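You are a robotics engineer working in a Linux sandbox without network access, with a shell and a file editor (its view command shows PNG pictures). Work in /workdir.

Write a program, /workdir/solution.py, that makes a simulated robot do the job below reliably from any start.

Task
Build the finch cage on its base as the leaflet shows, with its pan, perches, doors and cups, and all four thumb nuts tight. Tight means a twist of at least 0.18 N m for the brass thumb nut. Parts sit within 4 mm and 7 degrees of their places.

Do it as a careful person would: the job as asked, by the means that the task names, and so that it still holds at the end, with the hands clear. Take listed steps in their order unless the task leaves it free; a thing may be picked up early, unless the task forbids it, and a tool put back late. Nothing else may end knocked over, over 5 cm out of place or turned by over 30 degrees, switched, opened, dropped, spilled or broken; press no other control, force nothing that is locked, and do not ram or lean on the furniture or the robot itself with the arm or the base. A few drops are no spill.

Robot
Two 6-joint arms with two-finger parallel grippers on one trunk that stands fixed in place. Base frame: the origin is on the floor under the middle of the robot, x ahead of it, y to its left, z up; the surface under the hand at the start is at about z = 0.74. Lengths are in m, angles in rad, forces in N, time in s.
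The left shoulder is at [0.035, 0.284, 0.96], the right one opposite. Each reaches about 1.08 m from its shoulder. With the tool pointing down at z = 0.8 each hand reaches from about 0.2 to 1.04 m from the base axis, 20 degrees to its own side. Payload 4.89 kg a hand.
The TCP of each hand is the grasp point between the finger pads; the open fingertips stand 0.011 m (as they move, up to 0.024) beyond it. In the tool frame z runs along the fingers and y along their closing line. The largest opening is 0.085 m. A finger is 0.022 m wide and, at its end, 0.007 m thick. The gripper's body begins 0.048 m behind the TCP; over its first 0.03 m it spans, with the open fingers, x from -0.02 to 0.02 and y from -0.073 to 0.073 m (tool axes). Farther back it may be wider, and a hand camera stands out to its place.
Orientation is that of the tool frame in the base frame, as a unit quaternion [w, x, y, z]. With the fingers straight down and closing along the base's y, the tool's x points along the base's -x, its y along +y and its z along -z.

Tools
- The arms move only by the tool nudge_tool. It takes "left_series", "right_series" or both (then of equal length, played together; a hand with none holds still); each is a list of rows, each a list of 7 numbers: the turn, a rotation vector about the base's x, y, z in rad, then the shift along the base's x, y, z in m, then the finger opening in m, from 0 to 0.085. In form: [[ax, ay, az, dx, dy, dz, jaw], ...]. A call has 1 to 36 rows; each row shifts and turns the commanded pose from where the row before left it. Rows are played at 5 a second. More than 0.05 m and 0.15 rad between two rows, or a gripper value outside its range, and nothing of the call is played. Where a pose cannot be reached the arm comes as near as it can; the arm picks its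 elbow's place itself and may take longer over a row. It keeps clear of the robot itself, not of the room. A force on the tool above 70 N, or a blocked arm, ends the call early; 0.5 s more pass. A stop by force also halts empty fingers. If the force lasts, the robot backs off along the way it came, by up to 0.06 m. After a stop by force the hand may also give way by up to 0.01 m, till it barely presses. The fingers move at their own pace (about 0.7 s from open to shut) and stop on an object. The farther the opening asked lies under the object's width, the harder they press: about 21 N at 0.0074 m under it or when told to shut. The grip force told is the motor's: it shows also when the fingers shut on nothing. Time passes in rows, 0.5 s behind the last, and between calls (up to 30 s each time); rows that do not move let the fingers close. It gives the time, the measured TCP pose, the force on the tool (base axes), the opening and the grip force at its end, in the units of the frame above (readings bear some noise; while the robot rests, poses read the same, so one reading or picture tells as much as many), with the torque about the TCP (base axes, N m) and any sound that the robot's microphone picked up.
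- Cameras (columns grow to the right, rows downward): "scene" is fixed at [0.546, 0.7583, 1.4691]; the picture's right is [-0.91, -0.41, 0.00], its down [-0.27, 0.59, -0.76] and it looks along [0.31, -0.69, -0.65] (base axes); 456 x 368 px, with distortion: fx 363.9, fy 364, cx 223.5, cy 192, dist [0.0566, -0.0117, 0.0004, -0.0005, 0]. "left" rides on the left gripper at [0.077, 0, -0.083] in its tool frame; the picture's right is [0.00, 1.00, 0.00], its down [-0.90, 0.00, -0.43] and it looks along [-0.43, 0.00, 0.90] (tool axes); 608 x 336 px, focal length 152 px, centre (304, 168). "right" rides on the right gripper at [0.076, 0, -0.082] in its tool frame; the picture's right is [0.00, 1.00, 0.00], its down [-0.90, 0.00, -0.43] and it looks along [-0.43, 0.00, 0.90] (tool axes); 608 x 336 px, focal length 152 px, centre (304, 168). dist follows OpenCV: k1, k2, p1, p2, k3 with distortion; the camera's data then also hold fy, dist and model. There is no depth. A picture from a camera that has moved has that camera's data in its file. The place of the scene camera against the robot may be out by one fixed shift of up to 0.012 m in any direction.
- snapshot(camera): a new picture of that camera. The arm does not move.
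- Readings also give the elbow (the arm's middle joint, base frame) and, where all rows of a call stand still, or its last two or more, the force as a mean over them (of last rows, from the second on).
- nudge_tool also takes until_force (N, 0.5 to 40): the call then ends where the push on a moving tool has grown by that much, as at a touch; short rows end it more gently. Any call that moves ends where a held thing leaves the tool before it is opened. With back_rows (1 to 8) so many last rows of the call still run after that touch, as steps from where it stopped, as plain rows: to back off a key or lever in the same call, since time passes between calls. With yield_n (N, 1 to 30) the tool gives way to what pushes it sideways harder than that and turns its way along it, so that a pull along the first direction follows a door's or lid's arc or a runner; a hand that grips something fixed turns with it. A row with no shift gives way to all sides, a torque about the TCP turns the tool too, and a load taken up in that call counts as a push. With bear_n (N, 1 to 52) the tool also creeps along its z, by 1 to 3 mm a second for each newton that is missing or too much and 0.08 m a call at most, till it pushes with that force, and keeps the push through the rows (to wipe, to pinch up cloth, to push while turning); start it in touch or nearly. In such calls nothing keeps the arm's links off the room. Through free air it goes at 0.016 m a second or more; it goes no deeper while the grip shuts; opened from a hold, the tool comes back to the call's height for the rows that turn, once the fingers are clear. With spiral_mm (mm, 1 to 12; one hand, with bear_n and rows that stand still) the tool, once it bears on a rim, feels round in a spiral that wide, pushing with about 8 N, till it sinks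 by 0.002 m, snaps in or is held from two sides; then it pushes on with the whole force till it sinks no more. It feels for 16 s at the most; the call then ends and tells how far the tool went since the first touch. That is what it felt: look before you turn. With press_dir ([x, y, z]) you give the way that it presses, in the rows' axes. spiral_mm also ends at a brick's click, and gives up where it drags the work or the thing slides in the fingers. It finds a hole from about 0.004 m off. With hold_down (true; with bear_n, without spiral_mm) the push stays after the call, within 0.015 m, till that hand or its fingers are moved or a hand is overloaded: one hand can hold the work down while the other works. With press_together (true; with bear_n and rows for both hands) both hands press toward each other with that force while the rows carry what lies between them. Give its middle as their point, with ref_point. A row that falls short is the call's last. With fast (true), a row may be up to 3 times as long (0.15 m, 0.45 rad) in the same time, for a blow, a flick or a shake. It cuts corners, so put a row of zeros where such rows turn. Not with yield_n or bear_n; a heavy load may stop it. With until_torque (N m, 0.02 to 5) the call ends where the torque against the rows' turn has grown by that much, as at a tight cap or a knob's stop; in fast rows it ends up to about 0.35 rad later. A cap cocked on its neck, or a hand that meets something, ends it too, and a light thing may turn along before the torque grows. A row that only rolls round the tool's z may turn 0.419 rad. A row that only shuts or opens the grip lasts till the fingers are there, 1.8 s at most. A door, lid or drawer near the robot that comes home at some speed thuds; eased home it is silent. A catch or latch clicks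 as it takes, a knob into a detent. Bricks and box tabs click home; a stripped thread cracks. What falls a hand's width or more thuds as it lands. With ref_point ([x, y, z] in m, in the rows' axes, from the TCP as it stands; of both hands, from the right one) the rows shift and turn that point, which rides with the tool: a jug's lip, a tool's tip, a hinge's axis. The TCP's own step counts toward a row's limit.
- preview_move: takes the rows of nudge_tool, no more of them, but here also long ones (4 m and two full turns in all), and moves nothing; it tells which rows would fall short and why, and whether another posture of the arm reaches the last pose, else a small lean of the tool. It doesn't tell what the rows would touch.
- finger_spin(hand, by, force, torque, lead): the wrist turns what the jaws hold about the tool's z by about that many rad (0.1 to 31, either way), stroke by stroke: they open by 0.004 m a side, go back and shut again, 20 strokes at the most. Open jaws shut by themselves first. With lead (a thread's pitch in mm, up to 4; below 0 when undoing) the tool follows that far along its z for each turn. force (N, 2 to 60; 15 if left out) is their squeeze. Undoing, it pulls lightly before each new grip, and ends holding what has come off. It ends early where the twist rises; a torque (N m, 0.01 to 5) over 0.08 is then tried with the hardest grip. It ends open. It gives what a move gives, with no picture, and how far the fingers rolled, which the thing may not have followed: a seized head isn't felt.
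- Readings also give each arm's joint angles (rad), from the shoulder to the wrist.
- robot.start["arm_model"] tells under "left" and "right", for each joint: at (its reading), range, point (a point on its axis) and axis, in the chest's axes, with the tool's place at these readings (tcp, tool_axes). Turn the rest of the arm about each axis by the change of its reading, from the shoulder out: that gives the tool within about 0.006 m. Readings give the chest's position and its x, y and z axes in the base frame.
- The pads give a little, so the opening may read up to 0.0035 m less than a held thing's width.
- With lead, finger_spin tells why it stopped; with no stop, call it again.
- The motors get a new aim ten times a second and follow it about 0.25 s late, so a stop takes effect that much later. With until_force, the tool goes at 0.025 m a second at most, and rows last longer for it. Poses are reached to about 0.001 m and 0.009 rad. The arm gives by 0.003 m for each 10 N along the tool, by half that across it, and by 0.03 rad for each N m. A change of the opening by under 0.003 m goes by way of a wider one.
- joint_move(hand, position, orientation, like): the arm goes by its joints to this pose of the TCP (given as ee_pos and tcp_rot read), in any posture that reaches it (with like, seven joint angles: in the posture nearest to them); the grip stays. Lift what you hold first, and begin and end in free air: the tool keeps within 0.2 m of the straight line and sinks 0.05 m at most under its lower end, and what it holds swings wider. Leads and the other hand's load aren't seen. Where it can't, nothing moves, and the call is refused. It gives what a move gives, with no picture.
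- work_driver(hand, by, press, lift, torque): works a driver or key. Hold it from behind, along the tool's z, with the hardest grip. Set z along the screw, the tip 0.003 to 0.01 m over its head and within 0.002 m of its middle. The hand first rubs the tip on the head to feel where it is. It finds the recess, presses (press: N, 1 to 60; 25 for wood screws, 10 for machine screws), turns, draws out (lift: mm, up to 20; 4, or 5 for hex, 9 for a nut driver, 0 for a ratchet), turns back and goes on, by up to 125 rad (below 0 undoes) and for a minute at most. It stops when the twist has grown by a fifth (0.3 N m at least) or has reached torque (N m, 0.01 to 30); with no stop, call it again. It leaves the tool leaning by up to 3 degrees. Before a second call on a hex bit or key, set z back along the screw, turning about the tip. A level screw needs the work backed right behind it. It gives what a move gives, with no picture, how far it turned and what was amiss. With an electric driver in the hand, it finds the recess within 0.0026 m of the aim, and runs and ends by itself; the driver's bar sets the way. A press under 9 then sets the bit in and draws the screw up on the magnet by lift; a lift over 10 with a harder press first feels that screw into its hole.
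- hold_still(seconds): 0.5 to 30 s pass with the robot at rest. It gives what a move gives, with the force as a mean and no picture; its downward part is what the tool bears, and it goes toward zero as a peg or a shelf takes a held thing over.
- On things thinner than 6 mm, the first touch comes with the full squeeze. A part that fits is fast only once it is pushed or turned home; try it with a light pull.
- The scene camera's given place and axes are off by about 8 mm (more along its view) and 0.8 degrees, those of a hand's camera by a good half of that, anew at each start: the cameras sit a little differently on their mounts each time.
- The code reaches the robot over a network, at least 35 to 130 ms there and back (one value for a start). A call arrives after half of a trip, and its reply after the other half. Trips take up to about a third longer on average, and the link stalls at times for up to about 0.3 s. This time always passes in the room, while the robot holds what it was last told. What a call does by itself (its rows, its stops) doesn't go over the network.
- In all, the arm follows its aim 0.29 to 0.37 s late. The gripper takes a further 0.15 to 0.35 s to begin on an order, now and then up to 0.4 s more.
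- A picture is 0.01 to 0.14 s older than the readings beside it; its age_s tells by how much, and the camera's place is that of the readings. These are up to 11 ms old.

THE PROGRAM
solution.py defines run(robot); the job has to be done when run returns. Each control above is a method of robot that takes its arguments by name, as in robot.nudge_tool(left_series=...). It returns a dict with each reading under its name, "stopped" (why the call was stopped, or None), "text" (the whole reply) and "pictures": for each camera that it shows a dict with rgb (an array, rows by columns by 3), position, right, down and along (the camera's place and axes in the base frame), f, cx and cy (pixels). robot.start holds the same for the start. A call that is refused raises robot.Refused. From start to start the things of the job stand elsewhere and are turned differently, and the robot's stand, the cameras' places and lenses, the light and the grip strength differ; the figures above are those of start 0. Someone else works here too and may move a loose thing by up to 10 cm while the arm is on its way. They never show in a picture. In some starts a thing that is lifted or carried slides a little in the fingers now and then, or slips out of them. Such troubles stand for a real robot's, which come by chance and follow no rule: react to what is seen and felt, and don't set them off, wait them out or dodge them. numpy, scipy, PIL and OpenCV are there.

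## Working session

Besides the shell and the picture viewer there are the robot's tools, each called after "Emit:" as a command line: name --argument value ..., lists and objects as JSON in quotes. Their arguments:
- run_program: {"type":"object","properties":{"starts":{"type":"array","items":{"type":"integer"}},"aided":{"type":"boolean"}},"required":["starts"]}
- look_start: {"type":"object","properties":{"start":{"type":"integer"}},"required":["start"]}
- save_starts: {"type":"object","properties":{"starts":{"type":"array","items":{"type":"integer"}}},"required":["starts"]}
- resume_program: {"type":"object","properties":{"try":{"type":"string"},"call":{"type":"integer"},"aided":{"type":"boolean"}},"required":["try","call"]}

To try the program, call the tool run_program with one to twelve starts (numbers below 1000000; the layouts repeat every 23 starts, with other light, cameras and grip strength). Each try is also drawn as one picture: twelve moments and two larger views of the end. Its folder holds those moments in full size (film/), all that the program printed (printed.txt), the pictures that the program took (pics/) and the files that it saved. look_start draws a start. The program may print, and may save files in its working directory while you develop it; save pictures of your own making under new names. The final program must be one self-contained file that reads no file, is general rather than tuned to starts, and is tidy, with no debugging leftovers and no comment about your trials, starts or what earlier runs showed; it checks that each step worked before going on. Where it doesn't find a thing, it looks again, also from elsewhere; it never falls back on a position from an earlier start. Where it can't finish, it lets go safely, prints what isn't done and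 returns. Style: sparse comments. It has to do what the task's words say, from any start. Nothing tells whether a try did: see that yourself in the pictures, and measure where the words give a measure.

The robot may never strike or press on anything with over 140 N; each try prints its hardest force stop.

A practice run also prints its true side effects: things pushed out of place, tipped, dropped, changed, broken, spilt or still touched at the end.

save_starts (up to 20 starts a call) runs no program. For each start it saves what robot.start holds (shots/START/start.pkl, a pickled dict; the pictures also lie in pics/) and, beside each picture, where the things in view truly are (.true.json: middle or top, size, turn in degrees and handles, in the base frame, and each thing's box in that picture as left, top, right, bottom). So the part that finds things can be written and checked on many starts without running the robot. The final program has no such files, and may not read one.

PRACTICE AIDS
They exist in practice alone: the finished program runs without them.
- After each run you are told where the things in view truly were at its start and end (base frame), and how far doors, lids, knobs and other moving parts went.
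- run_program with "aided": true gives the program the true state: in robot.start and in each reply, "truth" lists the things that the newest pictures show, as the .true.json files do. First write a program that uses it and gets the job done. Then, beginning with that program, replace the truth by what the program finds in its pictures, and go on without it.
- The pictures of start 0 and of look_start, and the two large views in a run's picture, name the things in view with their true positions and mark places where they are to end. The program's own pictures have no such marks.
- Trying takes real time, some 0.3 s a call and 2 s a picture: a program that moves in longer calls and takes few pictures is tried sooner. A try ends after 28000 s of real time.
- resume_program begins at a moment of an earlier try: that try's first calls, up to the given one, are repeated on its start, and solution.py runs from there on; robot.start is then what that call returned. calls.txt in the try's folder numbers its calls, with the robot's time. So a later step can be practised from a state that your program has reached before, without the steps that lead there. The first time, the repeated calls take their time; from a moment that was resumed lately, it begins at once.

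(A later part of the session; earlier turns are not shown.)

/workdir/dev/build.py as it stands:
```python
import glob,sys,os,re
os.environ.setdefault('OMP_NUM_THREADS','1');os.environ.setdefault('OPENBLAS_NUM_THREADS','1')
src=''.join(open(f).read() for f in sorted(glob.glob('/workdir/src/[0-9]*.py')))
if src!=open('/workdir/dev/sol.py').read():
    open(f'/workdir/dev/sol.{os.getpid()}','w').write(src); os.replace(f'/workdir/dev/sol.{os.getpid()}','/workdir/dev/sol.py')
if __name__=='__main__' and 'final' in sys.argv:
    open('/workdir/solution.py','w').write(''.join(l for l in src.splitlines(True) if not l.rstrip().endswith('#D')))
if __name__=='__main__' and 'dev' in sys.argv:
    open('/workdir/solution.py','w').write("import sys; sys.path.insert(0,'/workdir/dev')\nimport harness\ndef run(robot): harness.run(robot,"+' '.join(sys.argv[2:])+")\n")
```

```bash
cd /workdir; cat dev/off.py; ls runs/020_start12/pics | head -50; ls runs/020_start12; tail -5 runs/020_start12/truth.txt | cut -c1-1500
```

```text
# offline helpers
import build,json,glob,os,sys,time,pickle
from sol import *
cv2.setNumThreads(1)
np.set_printoptions(precision=2,suppress=True,linewidth=200)
def loadpic(f):
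    d=json.load(open(f[:-4]+'.json'));d['rgb']=cv2.imread(f)[...,::-1].copy();return d
def load(f,lens,jaw=0.085):
    d=loadpic(f);h='left' if 'left' in os.path.basename(f) else 'right'
    tool=pose(np.array([d[k] for k in ('right','down','along')]).T,d['position'])@inv(CAMERA);v=View(d,lens[h],gripper_balls(tool,jaw));v.hand=h;v.tool=tool;v.name=os.path.basename(f).split('_')[0];return v
def views(run,ids=None,mount=None,lens=None,jaw=0.085):
    if lens is None:
        lens={h:Lens() for h in SIDES}
        for h in SIDES:
            if mount: lens[h].mount=mount[h]
    fs=[f for f in sorted(glob.glob(f'/workdir/runs/{run}/pics/*.png'),key=lambda f:(int(os.path.basename(f).split('_')[0]),f)) if 'scene' not in f and (ids is None or int(os.path.basename(f).split('_')[0]) in ids)]
    return [load(f,lens,jaw) for f in fs]
def draw(v,items,s=3,placed=(),crop=None,gain=1,pad=15):
    im=cv2.resize(v.rgb[...,::-1],None,fx=s,fy=s,interpolation=cv2.INTER_CUBIC);U=[]
    if gain!=1: im=(255*(im/255.)**(1/gain)).astype(np.uint8)
    for k,(sh,T) in enumerate(items):
        m=shown(v,sh,T,placed)
        if not len(m):continue
        uv=trace(v,m,inv(v.T)@T)[0];U.append(uv)
        for u in uv: cv2.circle(im,tuple(((u+.5)*s*4-2).round().astype(int).tolist()),4,[(0,255,0),(255,0,255),(255,255,0)][k%3],-1,cv2.LINE_AA,2)
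    if crop=='auto':
        if not U: return im[:10,:10]
        U=np.vstack(U);crop=[*np.maximum(U.min(0)-pad,0),*(U.max(0)+pad)]
    if crop is not None: x0,y0,x1,y1=[int(c*s) for c in crop];im=im[y0:y1,x0:x1]
    im=im[::-1,::-1].copy();cv2.putText(im,str(getattr(v,'name','')),(3,14),0,0.5,(0,255,255),1);return im
def save(rows,f='/tmp/a.png'):
    def pad(i,h,w): return cv2.copyMakeBorder(i,0,h-i.shape[0],0,w-i.shape[1],0)
    rows=[np.hstack([pad(i,max(j.shape[0] for j in r),i.shape[1]+4) for i in r]) for r in rows]
    cv2.imwrite(f,np.vstack([pad(r,r.shape[0]+4,max(j.shape[1] for j in rows)) for r in rows]))
def flow(ims,f='/tmp/a.png',W=1850):
    rows=[[]]
    for i in ims:
        if rows[-1] and sum(j.shape[1] for j in rows[-1])+i.shape[1]>W: rows.append([])
        rows[-1].append(i)
    save(rows,f)
def rect(v,T,r1,r2,s=5,g=10,gain=1,ax=(X,Y)):
    a,b=np.meshgrid(np.arange(r1[0],r1[1],1/s),np.arange(r2[1],r2[0],-1/s))
    uv=v.project(carry(T,(a[...,None]*ax[0]+b[...,None]*ax[1])*MM)).astype(np.float32);im=cv2.remap(v.rgb[...,::-1],uv[...,0],uv[...,1],cv2.INTER_CUBIC)
    im=(255*(im/255.)**(1/gain)).astype(np.uint8)
    for x in range(int(np.ceil(r1[0]/g))*g,r1[1],g):
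        U=int((x-r1[0])*s)
        if x%(2*g)==0 or s*g>45:cv2.putText(im,str(x),(U-10,12),0,0.4,(0,255,0),1)
        for y in range(int(np.ceil(r2[0]/g))*g,r2[1],g):
            V=int((r2[1]-y)*s);cv2.drawMarker(im,(U,V),(0,255,0),cv2.MARKER_CROSS,4);cv2.putText(im,str(y),(0,V+4),0,0.4,(0,255,0),1)
    return im
def trueC(n):
    c=[x for x in truth(n) if 'pan' in x['name']][0]['centre']; return np.array([c[0]+.165,c[1],.752])
def truth(n):
    import alltruth; return alltruth.truth(n%23)
def prep(run,n=None):
    V=views(run,ids=range(66 if int(run[:3])>=15 else 999))[:n+2*(int(run[:3])>=15)]; f=f'/tmp/cal_{run}.pkl'
    if os.path.exists(f):
        C,M=pickle.load(open(f,'rb'))
        for v in V: v.lens.mount=M[v.hand]
    else:
        C,s=find_base(V[2:6] if int(run[:3])>=15 else V[:4],np.random.default_rng(0)); C=calibrate(V,C,.6,(5,3,2)); C=calibrate(V,C,.3,(2,1.5))
        pickle.dump((C,{v.hand:v.lens.mount for v in V}),open(f,'wb'))
    learn_board_colour(V,C); return V,C
def calls(run):
    fs=[f for f in sorted(glob.glob(f'/workdir/runs/{run}/pics/*.png'),key=lambda f:int(os.path.basename(f).split('_')[0])) if not os.path.basename(f).startswith('000')]
    cs=[int(l.split()[0]) for l in open(f'/workdir/runs/{run}/calls.txt') if 'snapshot' in l]
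    return dict(zip(cs[-len(fs):],fs))
def ckstate(run,call=None):
    ck=pickle.load(open(f'/workdir/runs/{run}/ck.pkl','rb')); k=max(c for c in ck if call is None or c<=call or c==min(ck)); d=ck[k][1]
    L={}
    for h,v in zip(SIDES,d['hands']): L[h]=Lens(); L[h].mount,L[h].board=v[1],v[2]
    return d['cage'],L,d
def records(run):
    f=open(f'/workdir/runs/{run}/meas.pkl','rb'); R=[]
    while 1:
        try: R.append(pickle.load(f))
        except EOFError: return R
KINDS=[k for k,n in KIT.items() for _ in range(n)]
def boxmid(kind,T):
    B=kind.shape.boxes; return carry(T,((B[:,:3]-B[:,3:6]).min(0)+(B[:,:3]+B[:,3:6]).max(0))[None]/2)[0]
def true_mid(kind,T,truth):
    D=[np.array(t['centre']) for t in truth if kind.name.split()[0] in t['name'].split() and t.get('centre')]
    return min(D,key=lambda c:norm(c-boxmid(kind,T))) if D else np.full(3,np.nan)
def boxes(v,im,B,T,s,col=(0,255,255)):
    sg=grid((-1,1),(-1,1),(-1,1))
    for b in B:
        P=carry(T,b[:3]+sg*b[3:6])
        if carry(inv(v.T),P)[:,2].min()<.02 or b[3:6].max()>.1: continue
        U=(v.size-1-v.project(P)+.5)*s
        for i in range(8):
            for j in range(i):
                if (sg[i]!=sg[j]).sum()==1: cv2.line(im,tuple(U[i].astype(int).tolist()),tuple(U[j].astype(int).tolist()),col,1,cv2.LINE_AA)
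    return im
def recviews(run,m,c=None):
    c=c or calls(run); L={}
    for h,v in zip(SIDES,m['state']['hands']): L[h]=Lens(); L[h].mount,L[h].board=v[1],v[2]
    V=[]
    for k,b in m['views']: v=load(c[k],L); v.balls=b; v.name=k; V.append(v)
    return V
def recplaced(m):
    d=m['state']; C=d['cage']; held=[h[3] for h in d['hands']]
    return [(FIXTURE.boxes,C),(LEAFLET.boxes,C@LEAFLET_POSE)]+[(k.shape.boxes,p['T']) for i,(k,p) in enumerate(zip(KINDS,d['parts'])) if p['T'] is not None and i not in held]
528_right.json
528_right.png
531_left.json
531_left.png
533_left.json
533_left.png
535_left.json
535_left.png
542_left.json
542_left.png
543_right.json
543_right.png
559_left.json
559_left.png
560_right.json
560_right.png
644_left.json
644_left.png
645_right.json
645_right.png
648_right.json
648_right.png
650_right.json
650_right.png
652_right.json
652_right.png
658_left.json
658_left.png
659_right.json
659_right.png
673_right.json
673_right.png
675_right.json
675_right.png
677_right.json
677_right.png
679_right.json
679_right.png
681_right.json
681_right.png
684_left.json
684_left.png
686_left.json
686_left.png
688_left.json
688_left.png
690_left.json
690_left.png
692_left.json
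692_left.png
calls.txt
ck.pkl
film
film.png
log.txt
meas.pkl
pics
printed.txt
solution.py
truth.txt
807 [('zinc sand pan', [0.828, -0.053, 0.769], -90.0, 0), ('grooved post', [0.926, 0.049, 0.854], 180.0, 0), ('grooved post', [0.926, -0.151, 0.854], 0.0, 0), ('grooved post', [0.795, 0.05, 0.854], -95.0, 0), ('grooved post', [0.795, -0.151, 0.854], -83.0, 0), ('cage front', [0.796, -0.052, 0.855], -90.0, 0), ('cage back', [0.92, -0.052, 0.855], 90.0, 1), ('ringed cage end', [0.862, 0.073, 0.855], 180.0, 0), ('yellow seed cup', [0.851, 0.113, 0.771], 58.0, 0), ('sliding mesh door', [0.742, 0.003, 0.76], -90.0, 60), ('wooden perch', [0.859, -0.007, 0.883], 90.0, 90), ('ringed cage end', [0.862, -0.175, 0.855], -1.0, 0), ('blue water cup', [0.896, -0.467, 0.771], -22.0, 0), ('sliding mesh door', [0.78, -0.098, 0.822], -90.0, 3), ('wooden perch', [0.863, -0.097, 0.883], 90.0, 90), ('cage roof', [0.86, -0.051, 0.95], -90.0, 0)]
808 [('zinc sand pan', [0.828, -0.053, 0.769], -90.0, 0), ('grooved post', [0.926, 0.049, 0.854], 180.0, 0), ('grooved post', [0.926, -0.151, 0.854], 0.0, 0), ('grooved post', [0.795, 0.05, 0.854], -95.0, 0), ('grooved post', [0.795, -0.151, 0.854], -83.0, 0), ('cage front', [0.796, -0.052, 0.855], -90.0, 0), ('cage back', [0.92, -0.052, 0.855], 90.0, 1), ('ringed cage end', [0.862, 0.073, 0.855], 180.0, 0), ('yellow seed cup', [0.851, 0.113, 0.771], 58.0, 0), ('sliding mesh door', [0.742, 0.003, 0.76], -90.0, 60), ('wooden perch', [0.859, -0.007, 0.883], 90.0, 90), ('ringed cage end', [0.862, -0.175, 0.855], -1.0, 0), ('blue water cup', [0.896, -0.467, 0.771], -22.0, 0), ('sliding mesh door', [0.78, -0.098, 0.822], -90.0, 3), ('wooden perch', [0.863, -0.097, 0.883], 90.0, 90), ('cage roof', [0.86, -0.051, 0.95], -90.0, 0)]
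809 [('zinc sand pan', [0.828, -0.053, 0.769], -90.0, 0), ('grooved post', [0.926, 0.049, 0.854], 180.0, 0), ('grooved post', [0.926, -0.151, 0.854], 0.0, 0), ('grooved post', [0.795, 0.05, 0.854], -95.0, 0), ('grooved post', [0.795, -0.151, 0.854], -83.0, 0), ('cage front', [0.796, -0.052, 0.855], -90.0, 0), ('cage back', [0.92, -0.052, 0.855], 90.0, 1), ('ringed cage end', [0.862, 0.073, 0.855], 180.0, 0), ('yellow seed cup', [0.851, 0.113, 0.771], 58.0, 0), ('sliding mesh door', [0.742, 0.003, 0.76], -90.0, 60), ('wooden perch', [0.859, -0.007, 0.883], 90.0, 90), ('ringed cage end', [0.862, -0.175, 0.855], -1.0, 0), ('blue water cup', [0.896, -0.467, 0.771], -22.0, 0), ('sliding mesh door', [0.78, -0.098, 0.822], -90.0, 3), ('wooden perch', [0.863, -0.097, 0.883], 90.0, 90), ('cage roof', [0.86, -0.051, 0.95], -90.0, 0)]
810 [('zinc sand pan', [0.828, -0.053, 0.769], -90.0, 0), ('grooved post', [0.926, 0.049, 0.854], 180.0, 0), ('grooved post', [0.926, -0.151, 0.854], 0.0, 0), ('grooved post', [0.795, 0.05, 0.854], -95.0, 0), ('grooved post', [0.795, -0.151, 0.854], -83.0, 0), ('cage front', [0.796, -0.052, 0.855], -90.0, 0), ('cage back', [0.92, -0.052, 0.855], 90.0, 1), ('ringed cage end', [0.862, 0.073, 0.855], 180.0, 0), ('yellow seed cup', [0.851, 0.113, 0.771], 58.0, 0), ('sliding mesh door', [0.742, 0.003, 0.76], -90.0, 60), ('wooden perch', [0.859, -0.007, 0.883], 90.0, 90), ('ringed cage end', [0.862, -0.175, 0.855], -1.0, 0), ('blue water cup', [0.896, -0.467, 0.771], -22.0, 0), ('sliding mesh door', [0.78, -0.098, 0.822], -90.0, 3), ('wooden perch', [0.863, -0.097, 0.883], 90.0, 90), ('cage roof', [0.86, -0.051, 0.95], -90.0, 0)]
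811 [('zinc sand pan', [0.828, -0.053, 0.769], -90.0, 0), ('grooved post', [0.926, 0.049, 0.854], 180.0, 0), ('grooved post', [0.926, -0.151, 0.854], 0.0, 0), ('grooved post', [0.795, 0.05, 0.854], -95.0, 0), ('grooved post', [0.795, -0.151, 0.854], -83.0, 0), ('cage front', [0.796, -0.052, 0.855], -90.0, 0), ('cage back', [0.92, -0.052, 0.855], 90.0, 1), ('ringed cage end', [0.862, 0.073, 0.855], 180.0, 0), ('yellow seed cup', [0.851, 0.113, 0.771], 58.0, 0), ('sliding mesh door', [0.742, 0.003, 0.76], -90.0, 60), ('wooden perch', [0.859, -0.007, 0.883], 90.0, 90), ('ringed cage end', [0.862, -0.175, 0.855], -1.0, 0), ('blue water cup', [0.896, -0.467, 0.771], -22.0, 0), ('sliding mesh door', [0.78, -0.098, 0.822], -90.0, 3), ('wooden perch', [0.863, -0.097, 0.883], 90.0, 90), ('cage roof', [0.86, -0.051, 0.95], -90.0, 0)]
```

```bash
cd /workdir; cat src/20_shape.py src/30_vision.py
```

```text
# ---------------------------------------------------------------- shapes

EDGE, WIRE, FLANK = 0, 1, 2
MESH, CLEAR, OPAQUE, BLANKING = -1, 0, 1, 99  # a box hides points up to this share of the way to them


class Shape:
    """Marks that a camera can see (edges, wires, flanks of round bars) and solid boxes."""

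    def __init__(self, spacing=6):
        self.spacing = spacing
        self.marks = np.zeros((0, 16))  # point, direction, two face normals, kind, radius, weight, group
        self.boxes = np.zeros((0, 7))  # middle, half sizes, what it hides
        self.spots = np.zeros((0, 3))  # points that show the part's colour
        self.group = 0

    def add(self, points, along, n1, n2, kind, radius, weight):
        rest = [np.broadcast_to(v, points.shape) for v in (along, n1, n2)]
        tail = np.broadcast_to([kind, radius * MM, weight, self.group], (len(points), 4))
        self.marks = np.vstack([self.marks, np.hstack([points * MM, *rest, tail])])

    def line(self, a, b, n1=0, n2=0, kind=EDGE, radius=0, weight=1, count=None):
        a, b = np.array(a, float), np.array(b, float)
        n = count or max(2, int(round(norm(b - a) / self.spacing)))
        self.add(a + (np.arange(n)[:, None] + 0.5) / n * (b - a), unit(b - a), n1, n2, kind, radius, weight)

    def wire(self, *path, radius, weight=1, count=None):
        for a, b in zip(path, path[1:]):
            self.line(a, b, kind=WIRE, radius=radius, weight=weight, count=count)

    def bar(self, a, b, radius, weight=1):
        for s in (1, -1):
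            self.line(a, b, kind=FLANK, radius=s * radius, weight=weight)

    def circle(self, middle, radius, face=Z, wall=1, wire=0, weight=1, count=24):
        """A round rim between a flat face and a wall facing out (1) or in (-1), or a wire ring."""
        u = unit(np.cross(face, X if abs(face[0]) < 0.9 else Y))
        angle = (np.arange(count)[:, None] + 0.5) * 2 * np.pi / count
        out = np.cos(angle) * u + np.sin(angle) * np.cross(face, u)
        normals = (0, 0) if wire else (face, out if wall > 0 else face)
        self.add(middle + radius * out, np.cross(face, out), *normals, WIRE if wire else EDGE, wire, weight)

    def outline(self, xs, ys, zs, weight=1):
        """The twelve edges of a box."""
        spans = np.sort(np.array([xs, ys, zs], float))
        for k, i, j in itertools.product(range(3), (0, 1), (0, 1)):
            u, v = (k + 1) % 3, (k + 2) % 3
            ends = np.zeros((2, 3))
            ends[:, k], ends[:, u], ends[:, v] = spans[k], spans[u, i], spans[v, j]
            self.line(*ends, np.eye(3)[u] * (2 * i - 1), np.eye(3)[v] * (2 * j - 1), weight=weight)

    def rim(self, hx, hy, z, trim=0, weight=1):
        """A level rectangle of edges, seen from above."""
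        for s in (1, -1):
            self.line((s * hx, trim - hy, z), (s * hx, hy - trim, z), Z, Z, weight=weight)
            self.line((trim - hx, s * hy, z), (hx - trim, s * hy, z), Z, Z, weight=weight)

    def solid(self, xs, ys, zs, hides=OPAQUE):
        spans = np.array([xs, ys, zs], float) * MM
        self.boxes = np.vstack([self.boxes, [*spans.mean(1), *np.ptp(spans, axis=1) / 2, hides]])

    def block(self, xs, ys, zs, weight=1):
        self.outline(xs, ys, zs, weight)
        self.solid(xs, ys, zs)

    def paint(self, radius, z, count=10):
        self.spots = np.vstack([self.spots, at(rot(Z, np.arange(count) * 360 / count) @ mm(radius, 0, z))])

    def only(self, group):
        part = Shape()
        part.marks, part.boxes = self.marks[self.marks[:, 15] == group], self.boxes
        return part

    def balls(self, step=0.016):
        """Small balls over the boxes' surfaces, for a part that moves."""
        points = []
        for box in self.boxes:
            half = np.maximum(box[3:6] - 0.0015, 0)
            cells = grid(*(np.linspace(-h, h, int(np.ceil(2 * h / step)) + 1) for h in half))
            points.append(box[:3] + cells[(abs(cells) >= half - 1e-9).any(1)])
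        points = np.vstack(points)
        return np.c_[points, np.full(len(points), 0.0015)]


def both(v):
    return -v, v


def thinned(marks, count):
    return marks[np.unique(np.linspace(0, len(marks) - 1, count).astype(int))]


class Solids:
    """Boxes at poses and loose balls, for clearance and sight lines."""

    def __init__(self, placed, balls=()):
        self.balls = np.reshape(balls, (-1, 4))
        placed = [(boxes, T) for boxes, T in placed if len(boxes)]
        self.frames = np.concatenate([T @ shift(b[:, :3]) for b, T in placed] + [np.zeros((0, 4, 4))])
        boxes = np.vstack([b for b, _ in placed] + [np.zeros((0, 7))])
        self.half, self.hides = boxes[:, 3:6], boxes[:, 6]
        self.back = inv(self.frames)
        self.extent = (abs(self.frames[:, :3, :3]) @ self.half[:, :, None])[..., 0]

    def gaps(self, balls, limit=0.03):
        """Each ball's distance to the nearest solid, counted up to limit."""
        flat = balls.reshape(-1, 4)
        gaps = np.full(len(flat), limit)
        low = np.ascontiguousarray((flat[:, :3] - flat[:, 3:] - limit).T)
        high = np.ascontiguousarray((flat[:, :3] + flat[:, 3:] + limit).T)
        starts, ends = at(self.frames) - self.extent, at(self.frames) + self.extent
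        for k in np.flatnonzero((starts < high.max(1)).all(1) & (ends > low.min(1)).all(1)):
            near = np.flatnonzero((low[2] < ends[k, 2]) & (low[1] < ends[k, 1]) & (high[1] > starts[k, 1]))
            near = near[(low[0, near] < ends[k, 0]) & (high[0, near] > starts[k, 0])]
            if len(near):
                over = abs(carry(self.back[k], flat[near, :3])) - self.half[k]
                dist = norm(np.maximum(over, 0)) + np.minimum(over.max(1), 0)
                gaps[near] = np.minimum(gaps[near], dist - flat[near, 3])
        for k in range(0, len(self.balls), 15):
            group = self.balls[k:k + 15]
            start, end = (group[:, :3] - group[:, 3:]).min(0), (group[:, :3] + group[:, 3:]).max(0)
            near = np.flatnonzero(((low < end[:, None]) & (high > start[:, None])).all(0))
            dist = (cdist(flat[near, :3], group[:, :3]) - group[:, 3]).min(1)
            gaps[near] = np.minimum(gaps[near], dist - flat[near, 3])
        return gaps.reshape(balls.shape[:-1])

    def hide(self, eye, points):
        opaque = self.hides > CLEAR
        back, half, share = self.back[opaque], self.half[opaque, None] - 0.0004, self.hides[opaque, None]
        start = carry(back, eye[None])
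        way = carry(back, points) - start + 1e-12
        a, b = (-half - start) / way, (half - start) / way
        enter, leave = np.minimum(a, b).max(-1), np.maximum(a, b).min(-1)
        hidden = ((enter < leave) & (leave > 0) & (enter < share - 0.002 / norm(points - eye))).any(0)
        return hidden | behind_balls(eye, points, self.balls)


def behind_balls(eye, points, balls):
    balls = balls[norm(balls[:, :3] - eye) > balls[:, 3] + 0.01]
    to_ball, sight = balls[:, :3] - eye, points - eye
    depth = unit(sight) @ to_ball.T
    near_line = (to_ball**2).sum(1) - depth**2 < (balls[:, 3] + 0.001) ** 2
    return (near_line & (depth > 0.012) & (depth < norm(sight)[:, None] + 0.002)).any(1)


# ---------------------------------------------------------------- seeing

TONES = np.array([[0.33, 0.34, 0.33], [1.1, -1.1, 0], [0.55, 0.55, -1.1]], np.float32)
CONTRAST = 0.035
BINS, UNSEEN = 12, -128
COLOURS = {"red": ((0, 1.4, -0.9), 0.15, 0.5), "yellow": ((0, -0.5, 1), 0.08, 0.5), "blue": ((0, -0.5, -1), 0.5, 1.1)}


class Lens:
    """What is learnt about a hand camera: how it sits on its mount and how it shows the board."""

    def __init__(self):
        self.mount, self.board = np.eye(4), np.zeros(3)


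def evenly_sharp(image):
    """Brings the pictures of soft and of crisp cameras to about the same sharpness."""
    grey = image.mean(2)
    fine, coarse = (np.hypot(*np.gradient(g)) for g in (grey, cv2.GaussianBlur(grey, (0, 0), 1.5)))
    strong = coarse >= np.quantile(coarse, 0.99)
    gain = np.clip(8 * (2 * coarse[strong].mean() / (fine[strong].mean() + 1e-6) - 1), -0.3, 2.6)
    image = image + float(gain) * (image - cv2.GaussianBlur(image, (0, 0), 0.9))
    return np.maximum(cv2.GaussianBlur(image, (0, 0), 0.5), -10)


def halved(maps):
    maps = np.maximum(maps[..., :-1:2], maps[..., 1::2])
    return np.maximum(maps[..., :-1:2, :], maps[..., 1::2, :])


class View:
    """One picture of a hand camera, with the robot's balls that may hide things in it."""

    def __init__(self, picture, lens, balls):
        self.lens = lens
        axes = Rotation.from_matrix(np.array([picture[k] for k in ("right", "down", "along")]).T)
        self.given = pose(axes.as_matrix(), picture["position"])
        self.balls = balls[carry(inv(self.given), balls[:, :3])[:, 2] > 0]
        self.f, self.centre = picture["f"], np.array([picture["cx"], picture["cy"]]) - 0.5
        self.rgb = np.asarray(picture["rgb"])
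        self.size = np.array(self.rgb.shape[1::-1])
        self.tones = np.log(evenly_sharp(self.rgb.astype(np.float32)) + 40) @ TONES.T
        self.maps = {}

    @property
    def T(self):
        return self.given @ self.lens.mount

    def pixels(self, local):
        return self.centre + self.f * local[..., :2] / np.maximum(local[..., 2:], 1e-3)

    def project(self, points):
        return self.pixels(carry(inv(self.T), points))

    def rays(self, uv):
        uv = np.asarray(uv, float)
        return unit(np.concatenate([(uv - self.centre) / self.f, np.ones_like(uv[..., :1])], -1)) @ self.T[:3, :3].T

    def inside(self, uv, border=3):
        return ((uv > border) & (uv < self.size - 1 - border)).all(-1)

    def sees(self, points, solids=None):
        eye = at(self.T)
        seen = self.inside(self.project(points))
        seen[seen] = ~behind_balls(eye, points[seen], self.balls)
        if solids and seen.any():
            seen[seen] = ~solids.hide(eye, points[seen])
        return seen

    def sample(self, image, uv):
        uv = uv.astype(np.float32)
        return cv2.remap(image, uv[..., 0], uv[..., 1], cv2.INTER_CUBIC, borderMode=cv2.BORDER_REPLICATE)

    def clear(self):
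        """Where the robot does not cover the picture, in cells of 4 pixels."""
        cells = np.stack(np.meshgrid(*map(np.arange, self.size // 4)), -1) * 4 + 1.5
        seen = self.sees(at(self.T) + self.rays(cells.reshape(-1, 2))).reshape(cells.shape[:2])
        return cv2.morphologyEx(seen.astype(np.uint8), cv2.MORPH_OPEN, np.ones((3, 3)))

    def lines(self):
        """How much of an edge (0) or a wire (1) lies in each cell of 2 pixels, for each direction."""
        maps = []
        taps = grid(range(-4, 5), range(-4, 5)).reshape(9, 9, 2)[..., ::-1]
        for angle in np.arange(BINS) * np.pi / BINS:
            n = np.array([np.cos(angle), np.sin(angle)])
            u, v = taps @ n, taps @ [-n[1], n[0]]
            kernel = u * np.exp(-u**2 / (2 * 0.6**2) - v**2 / (2 * 1.8**2))
            slope = cv2.filter2D(self.tones, -1, (kernel / (kernel * u).sum()).astype(np.float32))
            a, b = (cv2.warpAffine(slope, np.c_[np.eye(2), s * n], self.size.tolist()) for s in both(1.1))
            power = np.maximum(np.array([slope * slope, -a * b]) @ np.ones(3, np.float32), 0)
            maps.append(halved((255 * power / (power + CONTRAST**2)).astype(np.uint8)))
        return np.stack(maps, 1)

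    def evidence(self, cell):
        """Blurred lines in cells of so many pixels, less the clutter around them."""
        if cell not in self.maps:
            maps = self.lines
            while maps.shape[-1] * cell > self.size[0]:
                maps = halved(maps)
            maps = np.array([[cv2.GaussianBlur(m, (0, 0), 0.6) for m in group] for group in maps], np.float32)
            clutter = np.array([cv2.GaussianBlur(m, (0, 0), 2) for m in maps.mean(1)])
            maps = ((maps - 0.6 * clutter[:, None]) / 2.01).astype(np.int8).reshape(2 * BINS, *maps.shape[2:])
            clear = cv2.resize(self.clear, maps.shape[:0:-1], interpolation=cv2.INTER_NEAREST)
            maps[:, np.pad(clear[1:-1, 1:-1], 1) == 0] = UNSEEN
            self.maps[cell] = maps
        return self.maps[cell]

    def cue(self, name):
        """How much each pixel looks like mesh, or like a colour set against the board's own."""
        if name not in self.maps:
            if name == "mesh":
                wires = np.array([cv2.GaussianBlur(m, (0, 0), 2.5) for m in self.lines[WIRE]])
                crossing = np.max([np.minimum(wires, np.roll(wires, k, 0)).max(0) for k in (4, 5, 6)], 0)
                value = cv2.resize(crossing, self.size.tolist()) / 70 - 0.1
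            else:
                weights, low, high = COLOURS[name]
                value = ((self.tones - self.lens.board) @ weights - low) / (high - low)
            self.maps[name] = (255 * np.clip(value, 0, 1)).astype(np.uint8)
        return self.maps[name]


def trace(view, marks, T):
    """Where marks fall in the picture if T takes them to the camera's frame: pixels, normals,
    half widths and whether they face the camera."""
    R = np.swapaxes(T[..., :3, :3], -1, -2)
    points, along = carry(T, marks[:, :3]), marks[:, 3:6] @ R
    side = np.cross(along, unit(points))
    facing = (((marks[:, 6:9] @ R) * points).sum(-1) <= 0) | (((marks[:, 9:12] @ R) * points).sum(-1) <= 0)
    facing &= (norm(side) > 0.25) & (points[..., 2] > 0.015)
    side = unit(side)
    uv, flank = view.pixels(points), view.pixels(points + side * marks[:, 13:14])
    normal = unit(side[..., :2])
    width = abs(((flank - uv) * normal).sum(-1))
    return np.where(marks[:, 12:13] == FLANK, flank, uv), normal, width, facing


def shown(view, shape, T, placed=()):
    """The marks of a shape at T that this view can show."""
    points = carry(T, shape.marks[:, :3])
    points = points + unit(at(view.T) - points) * abs(shape.marks[:, 13:14]) * 2
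    seen = trace(view, shape.marks, inv(view.T) @ T)[3]
    seen[seen] = view.sees(points[seen], Solids([(shape.boxes, T), *placed]))
    return shape.marks[seen]


def profiles(view, marks, T, offsets):
    """How much each mark looks like itself at these pixel offsets across it."""
    uv, normal, width, _ = trace(view, marks, T)
    wire = marks[:, 12:13] == WIRE

    def slope(extra, aside):
        middle = uv + aside * normal[:, ::-1] * (1, -1)
        a, b = (view.sample(view.tones, middle[:, None] + normal[:, None] * (offsets + extra + s)[..., None])
                for s in both(0.5))
        return b - a

    half = np.hypot(width, 0.8)[:, None] * wire
    a, b, c, d = (slope(extra, aside) for extra in both(half) for aside in both(1.2))
    crosswise = np.minimum(*(np.where(wire, -1, 1) * (p * q).sum(-1) for p, q in ((a, d), (b, c))))
    flanks = np.sqrt(np.maximum((a * b).sum(-1), 0) * np.maximum((c * d).sum(-1), 0))
    return uv, normal, np.sqrt(np.maximum(crosswise, np.clip(width[:, None] - 1, 0, 0.5) * flanks))


def peaks(view, marks, T, reach, keep=4):
    """The best few places across each mark: their offsets and strengths (0 to 1)."""
    offsets = np.arange(-reach - 0.5, reach + 0.75, 0.5)
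    uv, normal, curve = profiles(view, marks, T, offsets)
    before, mid, after = curve[:, :-2], curve[:, 1:-1], curve[:, 2:]
    where = offsets[1:-1] + np.clip(0.25 * (after - before) / (2 * mid - before - after + 1e-9), -0.3, 0.3)
    strength = np.where((mid > before) & (mid >= after), mid, 0)
    best = np.argsort(-strength, 1)[:, :keep]
    strength = np.take_along_axis(strength, best, 1)
    strength = strength**2 / (strength**2 + CONTRAST**2) * np.sqrt(strength / (strength[:, :1] + 1e-9))
    return uv, normal, np.take_along_axis(where, best, 1), strength


def align(sights, slack, reaches):
    """Fits parameters, each expected within its slack of zero, so that marks lie on what the
    pictures show. A sight is (view, function from parameters to marks and their camera-frame pose)."""
    x = np.zeros(len(slack))
    for reach in reaches if sights else ():
        rows = []
        for view, model in sights:
            marks, T = model(x * slack)
            uv, normal, where, strength = peaks(view, marks, T, reach)
            moves = [((trace(view, *model((x + step) * slack))[0] - uv) * normal).sum(1) / 0.01
                     for step in 0.01 * np.eye(len(x))]
            rows.append((np.array(moves).T, where, strength, marks[:, 14]))
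        J, where, strength, weight = (np.concatenate(column) for column in zip(*rows))
        dx = np.zeros(len(x))
        for sigma in np.geomspace(0.55 * reach, max(0.2 * reach, 0.35), 10):
            odds = strength * np.exp(-0.5 * ((where - (J @ dx)[:, None]) / sigma) ** 2)
            total = odds.sum(1) + 1e-9
            w = weight * total / (total + 0.25) / (2 * sigma) ** 2
            information = (J.T * w) @ J + np.eye(len(x))
            dx = np.linalg.solve(information, (J.T * w) @ ((odds * where).sum(1) / total) - x)
        x = x + dx
    return x * slack


def agreement(views, shape, T, placed=()):
    """The share of the visible marks that the pictures show within a pixel or so."""
    found = total = 0
    for view in views:
        marks = shown(view, shape, T, placed)
        if len(marks):
            _, _, where, strength = peaks(view, marks, inv(view.T) @ T, 2)
            found += marks[:, 14] @ (strength * np.exp(-0.5 * (where / 0.7) ** 2)).max(1)
            total += marks[:, 14].sum()
    return found / max(total, 0.25 * shape.marks[:, 14].sum())


def refine(views, shape, T, slack, reaches, placed, pivot):
    """Improves the pose T. Slack is in mm and degrees along the axes of the pose pivot."""
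    rest = inv(pivot) @ T
    sights = []
    for view in views:
        marks, lead = shown(view, shape, T, placed), inv(view.T) @ pivot
        if len(marks):
            sights.append((view, lambda x, marks=marks, lead=lead: (marks, lead @ twist(x) @ rest)))
    return pivot @ twist(align(sights, np.array(slack) * MM_DEG, reaches)) @ rest


def likeness(views, marks, poses, cell):
    """A quick score for many poses at once."""
    if len(poses) > 1000:
        return np.concatenate([likeness(views, marks, poses[i:i + 1000], cell) for i in range(0, len(poses), 1000)])
    marks = marks.astype(np.float32)
    points, along, n1, n2 = (marks[:, k:k + 3].T for k in (0, 3, 6, 9))
    layer, flank = np.int32(BINS) * (marks[:, 12] == WIRE), marks[:, 13] * (marks[:, 12] == FLANK)
    found = total = 0
    for view in views:
        maps, f, centre = view.evidence(cell), view.f / cell, ((view.centre + 0.5) / cell).tolist()
        T = inv(view.T) @ poses
        eye, T = at(inv(T)).astype(np.float32), T.astype(np.float32)
        x, y, z = (T[:, k, :3] @ points + T[:, k, 3:] for k in range(3))
        dx, dy, dz = (T[:, k, :3] @ along for k in range(3))
        nx, ny = y * dz - z * dy, z * dx - x * dz
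        if flank.any():
            out = flank / (np.sqrt(nx * nx + ny * ny) + 1e-9)
            x, y = x + out * nx, y + out * ny
        scale = float(f) / np.maximum(z, 1e-3)
        u = np.clip(x * scale + centre[0], 0, maps.shape[2] - 1).astype(np.int32)
        v = np.clip(y * scale + centre[1], 0, maps.shape[1] - 1).astype(np.int32)
        direction = (np.arctan2(ny, nx) * (BINS / np.pi) + (BINS + 0.5)).astype(np.int32) % BINS
        value = maps.take(((layer + direction) * maps.shape[1] + v) * maps.shape[2] + u)
        facing = (eye @ n1 >= (points * n1).sum(0)) | (eye @ n2 >= (points * n2).sum(0))
        seen = facing & (value != UNSEEN)
        found = found + (seen * value) @ marks[:, 14]
        total = total + 0.6 * (seen @ marks[:, 14]) + 0.4 * (facing @ marks[:, 14])
    return found / np.maximum(total, 1) / 127


def climb(judge, poses, middle, jitter, random, cells, keep):
    """Lets the most promising poses wander to where judge(poses, cell) likes them better. Jitter
    is the first step in mm and degrees along the world's axes. Gives poses and scores, best first."""
    scores = judge(poses, cells[0])
    for k, cell in enumerate(cells):
        poses = poses[np.argsort(-scores)[:20 * keep]]
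        crowding = np.tril(cdist(*[at(poses @ middle)] * 2) < 0.02, -1).sum(1)
        poses = poses[crowding < max(2, 0.4 * keep * 0.7**k)][:max(4, int(keep * 0.7**k))]
        steps = random.normal(size=(len(poses) * 40, 6)) * jitter * MM_DEG * 0.7**k
        steps[::40] = 0
        poses = np.repeat(poses, 40, 0)
        poses = about(at(poses @ middle), twist(steps)) @ poses
        scores = judge(poses, cell)
        best = scores.reshape(-1, 40).argmax(1) + np.arange(0, len(poses), 40)
        poses, scores = poses[best], scores[best]
    order = np.argsort(-scores)
    return poses[order], scores[order]


def vote(views, cue, points, solids=None):
    """The mean of a cue over the pictures of each point, near pictures counting most."""
    found = total = np.zeros(points.shape[:-1])
    for view in views:
        uv = view.project(points)
        u, v = np.moveaxis(np.clip(uv + 0.5, 0, view.size - 1).astype(int), -1, 0)
        weight = view.clear[v // 4, u // 4] * view.inside(uv) * (0.3 / np.maximum(norm(points - at(view.T)), 0.2)) ** 4
        if solids:
            weight[weight > 0] *= ~solids.hide(at(view.T), points[weight > 0])
        found, total = found + weight * view.cue(cue)[v, u] / 255, total + weight
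    return found / (total + 0.15)
```

```bash
cd /workdir; cat src/40_parts.py src/45_find.py
```

```text
# ---------------------------------------------------------------- the kit
# The cage's frame lies on the work board under the middle of the base, x towards the leaflet.

TABLE, PAN_FLOOR, RECESS, RAIL, POST_TOP, ROOF_TOP, ROD_TOP = -12, 6, 29.7, 33.7, 174, 182, 191
ROD_X, ROD_Y = 65, 100
BRACKET_X, BRACKET_Z, DOOR_X, DOOR_Z, RING_Y, RING_Z = 44.5, 92.5, 45, 6.5, 27, 75.5
OUTLINE, DETAIL, TELLTALE = 0, 1, 2


def fixture_shape():
    s = Shape(12)
    s.rim(48, 83, 33, trim=4)
    s.rim(83, 118, 33, trim=33)
    s.line((-245, -435, 0), (-245, 435, 0), Z, Z, weight=0.6)
    s.line((-83, -78, 23), (-83, 78, 23), -X, -X)
    for a in both(1):
        s.line((-240, a * 440, 0), (200, a * 440, 0), Z, Z, weight=0.6)
        s.line((-83, a * 83, 9), (-83, a * 83, 21), -X, -X)
        for b in both(1):
            x, y = a * ROD_X, b * ROD_Y
            s.wire((x, y, 40), (x, y, 180), radius=2.5, weight=1.5)
            s.line((a * 83, b * 91, 29), (a * 83, b * 115, 29), Z, Z)
            s.line((a * 56, b * 118, 29), (a * 80, b * 118, 29), Z, Z)
            s.solid((x - 2.5, x + 2.5), (y - 2.5, y + 2.5), (RECESS, ROD_TOP))
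            s.solid((a * 63, a * 95), (b * 98, b * 130), (0, 7))
            s.solid((-131 + a * 53, -131 + a * 68), (b * 353, b * 377), (0, 26))
            s.solid((-131 + a * 39, -109 + a * 39), (269 + b * 24, 269 + b * 39), (0, 21))
            s.solid((2, 8), (b * (256 + 31 * a) - 3, b * (256 + 31 * a) + 3), (0, 16), CLEAR)
            s.solid((119 + a * 38, 143 + a * 38), (333 + b * 88, 333 + b * 103), (0, 26))
            s.solid((-137 + a * 32.5, -110 + a * 32.5), (-265 + b * 36, -265 + b * 44), (0, 17), CLEAR)
        s.solid((a * 48, a * 83), both(88), (0, RAIL))
        s.solid(both(53), (a * 83, a * 118), (0, RAIL))
        s.solid(both(83), (a * 83, a * 118), (0, RECESS))
    s.solid(both(83), both(83), (0, 8))
    s.solid((-245, 245), both(440), (-60, 0))
    s.solid((-270, 600), (-1200, 590), (-90, TABLE))
    s.solid((-520, 600), both(1200), (-200, -70), CLEAR)
    return s


def leaflet_shape():
    s = Shape(14)
    s.rim(150, 210, 0)
    s.solid(both(150), both(210), (-4, 0))
    s.solid((-150, 60), both(200), (-140, -4))
    return s


def pan_shape():
    s = Shape(8)
    s.block((-2.5, 0), both(80), (0, 22.5))
    s.block((-21, -2.5), both(11), (4, 22))
    s.wire((123.6, -72, 10.8), (123.6, 72, 10.8), radius=0.9)
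    for a in both(1):
        s.wire((2, a * 78.8, 10.8), (116, a * 78.8, 10.8), radius=0.9)
    s.solid((0, 125), both(80), (0, 12), CLEAR)
    return s


def post_shape():
    s = Shape(10)
    s.outline(both(9.8), both(9.8), (0, 144))
    s.solid(both(10), both(10), (0, 144))
    for out in (X, Y, -X, -Y):
        s.line(9.3 * out + 6 * Z, 9.3 * out + 136 * Z, out, out, kind=WIRE, radius=2.2)
    return s


def panel_shape(width, mesh_from=3):
    """A mesh panel standing on z = 0, its outer face towards +y."""
    s = Shape(9)
    x = width / 2 - 1.5
    s.wire((-x, 0, 1.5), (x, 0, 1.5), (x, 0, 136.5), (-x, 0, 136.5), (-x, 0, 1.5), radius=1.5)
    s.solid(both(width / 2), both(1.5), (0, 138), MESH)
    s.group = DETAIL
    xs = 12.7 * np.arange(-int(x / 12.7), int(x / 12.7) + 1)
    zs = [z for z in 69 + 12.7 * np.arange(-5, 6) if z > mesh_from]
    for x in xs:
        s.wire((x, 0.5, zs[0]), (x, 0.5, zs[-1]), radius=0.45, weight=0.5, count=len(zs) - 1)
    for z in zs:
        s.wire((xs[0], -0.5, z), (xs[-1], -0.5, z), radius=0.45, weight=0.5, count=len(xs) - 1)
    s.group, s.spacing = TELLTALE, 5
    return s


def back_shape(mesh_from=3):
    s = panel_shape(188, mesh_from)
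    for x in both(BRACKET_X):
        s.line((x - 6, -13.7, 91.5), (x + 6, -13.7, 91.5))
        for a in both(1):
            s.wire((x + a * 10, -2, 103.5), (x + a * 10, -13.5, 103.5), radius=0.6)
        s.solid((x - 10.5, x + 10.5), (-13.5, -1.5), (91, 104), CLEAR)
    return s


def front_shape():
    s = back_shape(mesh_from=60)
    s.spacing = 8
    for x in both(DOOR_X):
        s.wire((x - 20, 0, 11), (x + 20, 0, 11), radius=1.2)
        s.wire((x - 20, 0, 56.5), (x + 20, 0, 56.5), radius=1.2)
        for a in both(1):
            for edge in (25.9, 34.3):
                s.line((x + a * edge, 7.5, 5), (x + a * edge, 7.5, 48))
            s.solid((x + a * 25.9, x + a * 34.3), (1.5, 9), (0, 61))
    return s


def end_shape():
    s = panel_shape(118)
    s.circle(np.array([0, RING_Y, RING_Z]), 19.5, wire=0.9)
    for x in both(5):
        s.wire((x, -1.5, 61), (x, -1.5, 74), radius=0.9)
    s.solid(both(20), (1.5, 47.5), (RING_Z - 1.5, RING_Z + 1.5), CLEAR)
    return s


def door_shape():
    s = Shape(6)
    s.wire((-28.8, 0, 1.2), (28.8, 0, 1.2), (28.8, 0, 58.8), (-28.8, 0, 58.8), (-28.8, 0, 1.2), radius=1.2)
    s.solid(both(30), both(1.2), (0, 60), MESH)
    s.group = DETAIL
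    for k in 9.5 * np.arange(-2.5, 3):
        s.wire((k, 0, 6.25), (k, 0, 53.75), radius=0.5, weight=0.5, count=5)
        s.wire((-23.75, 0, 30 + k), (23.75, 0, 30 + k), radius=0.5, weight=0.5, count=5)
    s.group = TELLTALE
    s.spacing = 4
    s.block(both(6.7), (1.2, 20.6), (35.6, 51.7))
    s.spots = grid(both(4), (3, 12), (38, 50)) * MM
    return s


def perch_shape():
    s = Shape(7)
    s.bar(-61.5 * X, 61.5 * X, 5)
    s.group = TELLTALE
    for a in both(1):
        s.circle(a * 61.5 * X, 5, a * X, weight=1.5, count=10)
    s.solid(both(61.5), both(5), both(5), CLEAR)
    s.group = DETAIL
    s.wire(-58 * X, 58 * X, radius=4.8, weight=0.5)
    return s


def roof_shape():
    s = Shape(11)
    s.rim(76, 112, 7)
    s.rim(53.5, 88.5, 7)
    s.bar((0, -29, 41.5), (0, 29, 41.5), 6.7)
    s.solid(both(6.7), both(29), (35, 48))
    s.solid(both(54), both(89), (0, 5), MESH)
    s.group = DETAIL
    for a in both(1):
        s.line((a * 76, -110, 0), (a * 76, 110, 0), a * X, a * X, weight=0.5)
        s.line((-74, a * 112, 0), (74, a * 112, 0), a * Y, a * Y, weight=0.5)
        s.wire((0, a * 38, 8), (0, a * 38, 36), radius=1.3)
        s.solid((a * 53.5, a * 76), both(112), (0, 7))
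        s.solid(both(54), (a * 88.5, a * 112), (0, 7))
        s.solid(both(1.5), (a * 29, a * 39.5), (5, 43), CLEAR)
        for b in both(1):
            s.circle(np.array([a * ROD_X, b * ROD_Y, 7]), 2.9, wall=-1, count=8)
    return s


def nut_shape():
    s = Shape(3)
    s.circle(13 * Z, 13)
    s.solid(both(13), both(13), (0, 13), CLEAR)
    s.group = DETAIL
    s.circle(13 * Z, 2.5, wall=-1, count=8)
    s.circle(3 * Z, 13, -Z, weight=0.7)
    s.bar(3 * Z, 13 * Z, 13)
    s.paint(12, 4)
    s.paint(12, 12)
    return s


def cup_shape():
    s = Shape(4)
    s.circle(38 * Z, 22.3, weight=1.5)
    s.circle(38 * Z, 18.5, wall=-1)
    s.bar(22 * Z, 34 * Z, 20.3)
    s.bar(1 * Z, 17 * Z, 14.3)
    s.circle(0.3 * Z, 13.7, -Z, count=16)
    s.circle(20.3 * Z, 19.8, -Z, weight=0.5, count=16)
    s.paint(19.5, 37, 16)
    s.paint(10, 24, 6)
    s.solid(both(22), both(22), (20, 38), CLEAR)
    s.solid(both(15), both(15), (0, 20), CLEAR)
    for hx, hy in ((19, 9), (15, 15), (9, 19)):
        s.solid(both(hx), both(hy), (22, 36))
    return s


FIXTURE, LEAFLET = fixture_shape(), leaflet_shape()
LEAFLET_POSE = mm(174.6, 0, 136) @ rot(Y, -60)


# ---------------------------------------------------------------- finding

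BOARD_HEIGHT = 0.752
LIKELY, FAIR, SURE, CERTAIN = 0.36, 0.44, 0.5, 0.6


def calibrate(views, cage, trust, reaches):
    """Fits the base's pose and the cameras' mounts together; trust scales how far they may move."""
    lenses = list(dict.fromkeys(view.lens for view in views))
    sights = []
    for view in views:
        marks, k = shown(view, FIXTURE, cage), 6 + 6 * lenses.index(view.lens)
        if len(marks):
            sights.append((view, lambda x, marks=marks, k=k, lead=inv(view.T) @ cage: (
                marks, inv(twist(x[k:k + 6])) @ lead @ twist(x[:6]))))
    slack = np.r_[8, 8, 4, 0.02, 0.02, 1, [4, 4, 8, 0.6, 0.6, 0.6] * len(lenses)]
    x = align(sights, trust * slack * np.tile(MM_DEG, 1 + len(lenses)), reaches)
    for lens, change in zip(lenses, x[6:].reshape(-1, 6)):
        lens.mount = lens.mount @ twist(change)
    return cage @ twist(x[:6])


def find_base(views, random):
    """The rough pose of the cage's frame and how well the pictures bear it out."""
    x, y, yaw = grid(np.arange(0.65, 1.1, 0.01), np.arange(-0.3, 0.3, 0.01), np.arange(-24, 25, 3)).T
    poses = shift(np.c_[x, y, np.full(len(x), BOARD_HEIGHT)]) @ rot(Z, yaw)
    judge = functools.partial(likeness, views, thinned(FIXTURE.marks, 150))
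    poses, _ = climb(judge, poses, np.eye(4), (5, 5, 1, 0, 0, 1), random, (8, 4, 4), 30)
    for view in views:
        view.lens.mount = np.eye(4)
    cage = calibrate(views, poses[0], 1, (8, 6, 4, 3, 2))
    return cage, agreement(views, FIXTURE, cage)


def learn_board_colour(views, cage):
    points = carry(cage, grid(range(-230, 90, 20), range(-420, 430, 20), [0]) * MM)
    for lens in {view.lens for view in views}:
        tones = [v.sample(v.tones, v.project(points)[None])[0, v.sees(points)] for v in views if v.lens is lens]
        lens.board = np.median(np.vstack(tones), 0)


def ground(cage, xy, height):
    """The points so many mm over the board, or over the table beside it."""
    on_board = (abs(xy) < (0.245, 0.44)).all(1)
    return carry(cage, np.c_[xy, (height + np.where(on_board, 0, TABLE)) * MM])


def best_views(views, point, size, solids, count):
    """The pictures that show most of a thing of this size at this point, from near by."""
    probes = point + np.vstack([0 * Z, 0.7 * size * np.array([X, Y, -X, -Y])]) + 0.005 * Z
    worth = np.array([v.sees(probes, solids).mean() ** 2 / max(norm(at(v.T) - point), 0.15) for v in views])
    return [views[k] for k in np.argsort(-worth)[:count] if worth[k] > 0.5]


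def seeds(views, kind, cage, placed, near=None):
    """Spots in the cage's frame that are worth a search, likeliest first, and the search's half width."""
    xs, ys = np.arange(-0.28, 0.33, 0.004), np.arange(-0.66, 0.572, 0.004)
    xy = grid(xs, ys)
    allowed = np.ones(len(xy), bool) if near is None else norm(xy - carry(inv(cage), near[None])[0, :2]) < 0.16
    if kind.cue is None:
        tiles = (grid(range(len(xs)), range(len(ys))) % 25 == 12).all(1)
        return xy[tiles & allowed], 0.05
    height, width = (12 if kind.size > 0.11 else 35, 25) if kind.cue == "mesh" else (kind.rests[0][1], 3)
    points = ground(cage, xy, height)
    allowed &= Solids(placed).gaps(np.c_[points, np.zeros(len(xy))], 0.01) > 0
    votes = np.zeros((len(xs), len(ys)))
    votes.flat[allowed] = vote(views, kind.cue, points[allowed], Solids([(b[b[:, 6] == BLANKING], T) for b, T in placed]))
    width = 8 if kind.rests is CUP_RESTS else width
    votes = cv2.blur(votes ** (3 if kind.cue == "mesh" else 1), (width, width)).ravel()
    found = []
    while len(found) < 14 and votes.max() > 0.06:
        found.append(xy[votes.argmax()])
        votes[norm(xy - found[-1]) < 0.015 + 0.3 * kind.size] = 0
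    return found, 0.003 + 0.4 * kind.size


def hue(views, kind, T):
    """How well the coloured bits of a part show their colour."""
    if not len(kind.shape.spots):
        return np.ones(T.shape[:-2])
    return vote(views, kind.cue, carry(T, kind.shape.spots)).mean(-1)


def credit(views, kind, T, placed):
    """How far the pictures bear out a part at this pose, from 0 to 1."""
    groups = [agreement(views, kind.shape.only(g), T, placed) for g in np.unique(kind.shape.marks[:, 15])]
    colour = max([hue([view], kind, T) for view in views], default=0)
    return (groups[0] + sum(groups)) / (1 + len(groups)) * min(1, colour / 0.4)


def true_to_type(views, kind, T, placed):
    """Of the poses with the same outline, the one whose telltale features the pictures show."""
    if len(kind.lookalikes) == 1:
        return T
    telltale, solids = kind.shape.only(TELLTALE), Solids(placed)

    def merit(U):
        sunk = max(-solids.gaps(moved_balls(U, kind.balls), 0.001).min() - 0.002, 0)
        return agreement(views, telltale, U, placed) + np.mean([hue([view], kind, U) for view in views]) - 30 * sunk

    return max(T @ kind.lookalikes, key=merit)


def fit(views, kind, T, placed, slack, pivot, rough):
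    """Fits a known or roughly known pose. Gives how well it agrees with the pictures, and the pose."""
    if rough:
        T = refine(views, kind.shape.only(OUTLINE), T, slack, (rough, 3, 2), placed, pivot)
    T = refine(views, kind.shape, T, slack, (2, 1.5), placed, pivot)
    return credit(views, kind, T, placed), T


def settle(views, kind, T, placed, slack):
    """The fit for a part that lies within about slack mm of T."""
    free = slack * kind.play
    free[2:5] *= kind.wobble(T)
    return fit(views, kind, T, placed, free, shift(kind.centre(T)), 2 * slack if slack > 1.5 else 0)


def close_in(views, kind, poses, random, tilted):
    def judge(poses, cell):
        return likeness(views, kind.outline, poses, cell) + 0.5 * hue(views, kind, poses)

    cells = (8, 4, 4, 2, 2) if kind.size > 0.08 else (4, 4, 2, 2) if kind.size > 0.03 else (2, 2)
    jitter = 0.7 * cells[0] * kind.play
    jitter[2:5] *= tilted
    return climb(judge, poses, kind.middle, jitter, random, cells, 48 if tilted else 24)


def weigh(views, kind, T, placed, slack=1.6):
    T = true_to_type(views, kind, settle(views, kind, T, placed, slack)[1], placed)
    return settle(views, kind, T, placed, 1)


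def search(views, kind, cage, placed, random, near=None):
    """Poses at which the pictures may show a part of this kind, with their scores, best first."""
    if kind.cue == "mesh":
        placed = [(np.c_[b[:, :6], np.where(b[:, 6] == MESH, BLANKING, b[:, 6])], T) for b, T in placed]
    spots, spread = seeds(views, kind, cage, placed, near)
    solids, rough, found = Solids(placed), [], []
    for xy in spots:
        chosen = best_views(views, ground(cage, xy[None], kind.rests[0][1])[0], kind.size, solids, 5)
        for tilted in (False, True):
            rests = [rest for rest in kind.rests if bool(rest[2]) == tilted]
            if rests and len(chosen) > 1:
                poses = kind.resting(cage, xy + random.uniform(-spread, spread, (int(1e5 * spread), 2)), random, rests)
                poses, scores = close_in(chosen[:4], kind, poses, random, tilted)
                rough += [(score - 0.02 * tilted, T, chosen) for T, score in zip(poses, scores)]
    for _, T, chosen in sorted(rough, key=lambda r: -r[0]):
        rivals = sum(norm(kind.centre(T) - kind.centre(U)) < 0.02 for _, U in found)
        if len(found) < 6 + 3 * KIT[kind] and rivals < 3 and vacant(solids, kind, T):
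            score, T = weigh(chosen, kind, T, placed)
            found.append((score - kind.oddness(T), T))
    distinct = []
    for score, T in sorted(found, key=lambda r: -r[0]):
        if all(norm(kind.centre(T) - kind.centre(U)) > 0.012 + 0.25 * kind.size for _, U in distinct):
            distinct.append((score, T))
    return distinct


def vacant(solids, kind, T):
    """Whether a part could lie there without sharing the place of something else."""
    gaps = solids.gaps(moved_balls(T, kind.balls), 0.001)
    return (gaps < -0.004).mean() < 0.1 and (gaps < -0.0015).mean() < 0.4


def in_racks(views, kind, cage, placed):
    """The parts of this kind that the pictures show in their holders."""
    found = []
    for rack in kind.racks:
        chosen = best_views(views, kind.centre(cage @ rack), kind.size, Solids(placed), 5)
        found.append(settle(chosen, kind, settle(chosen, kind, cage @ rack, placed, 3)[1], placed, 1))
    return [(score, T) for score, T in found if score > SURE]
```

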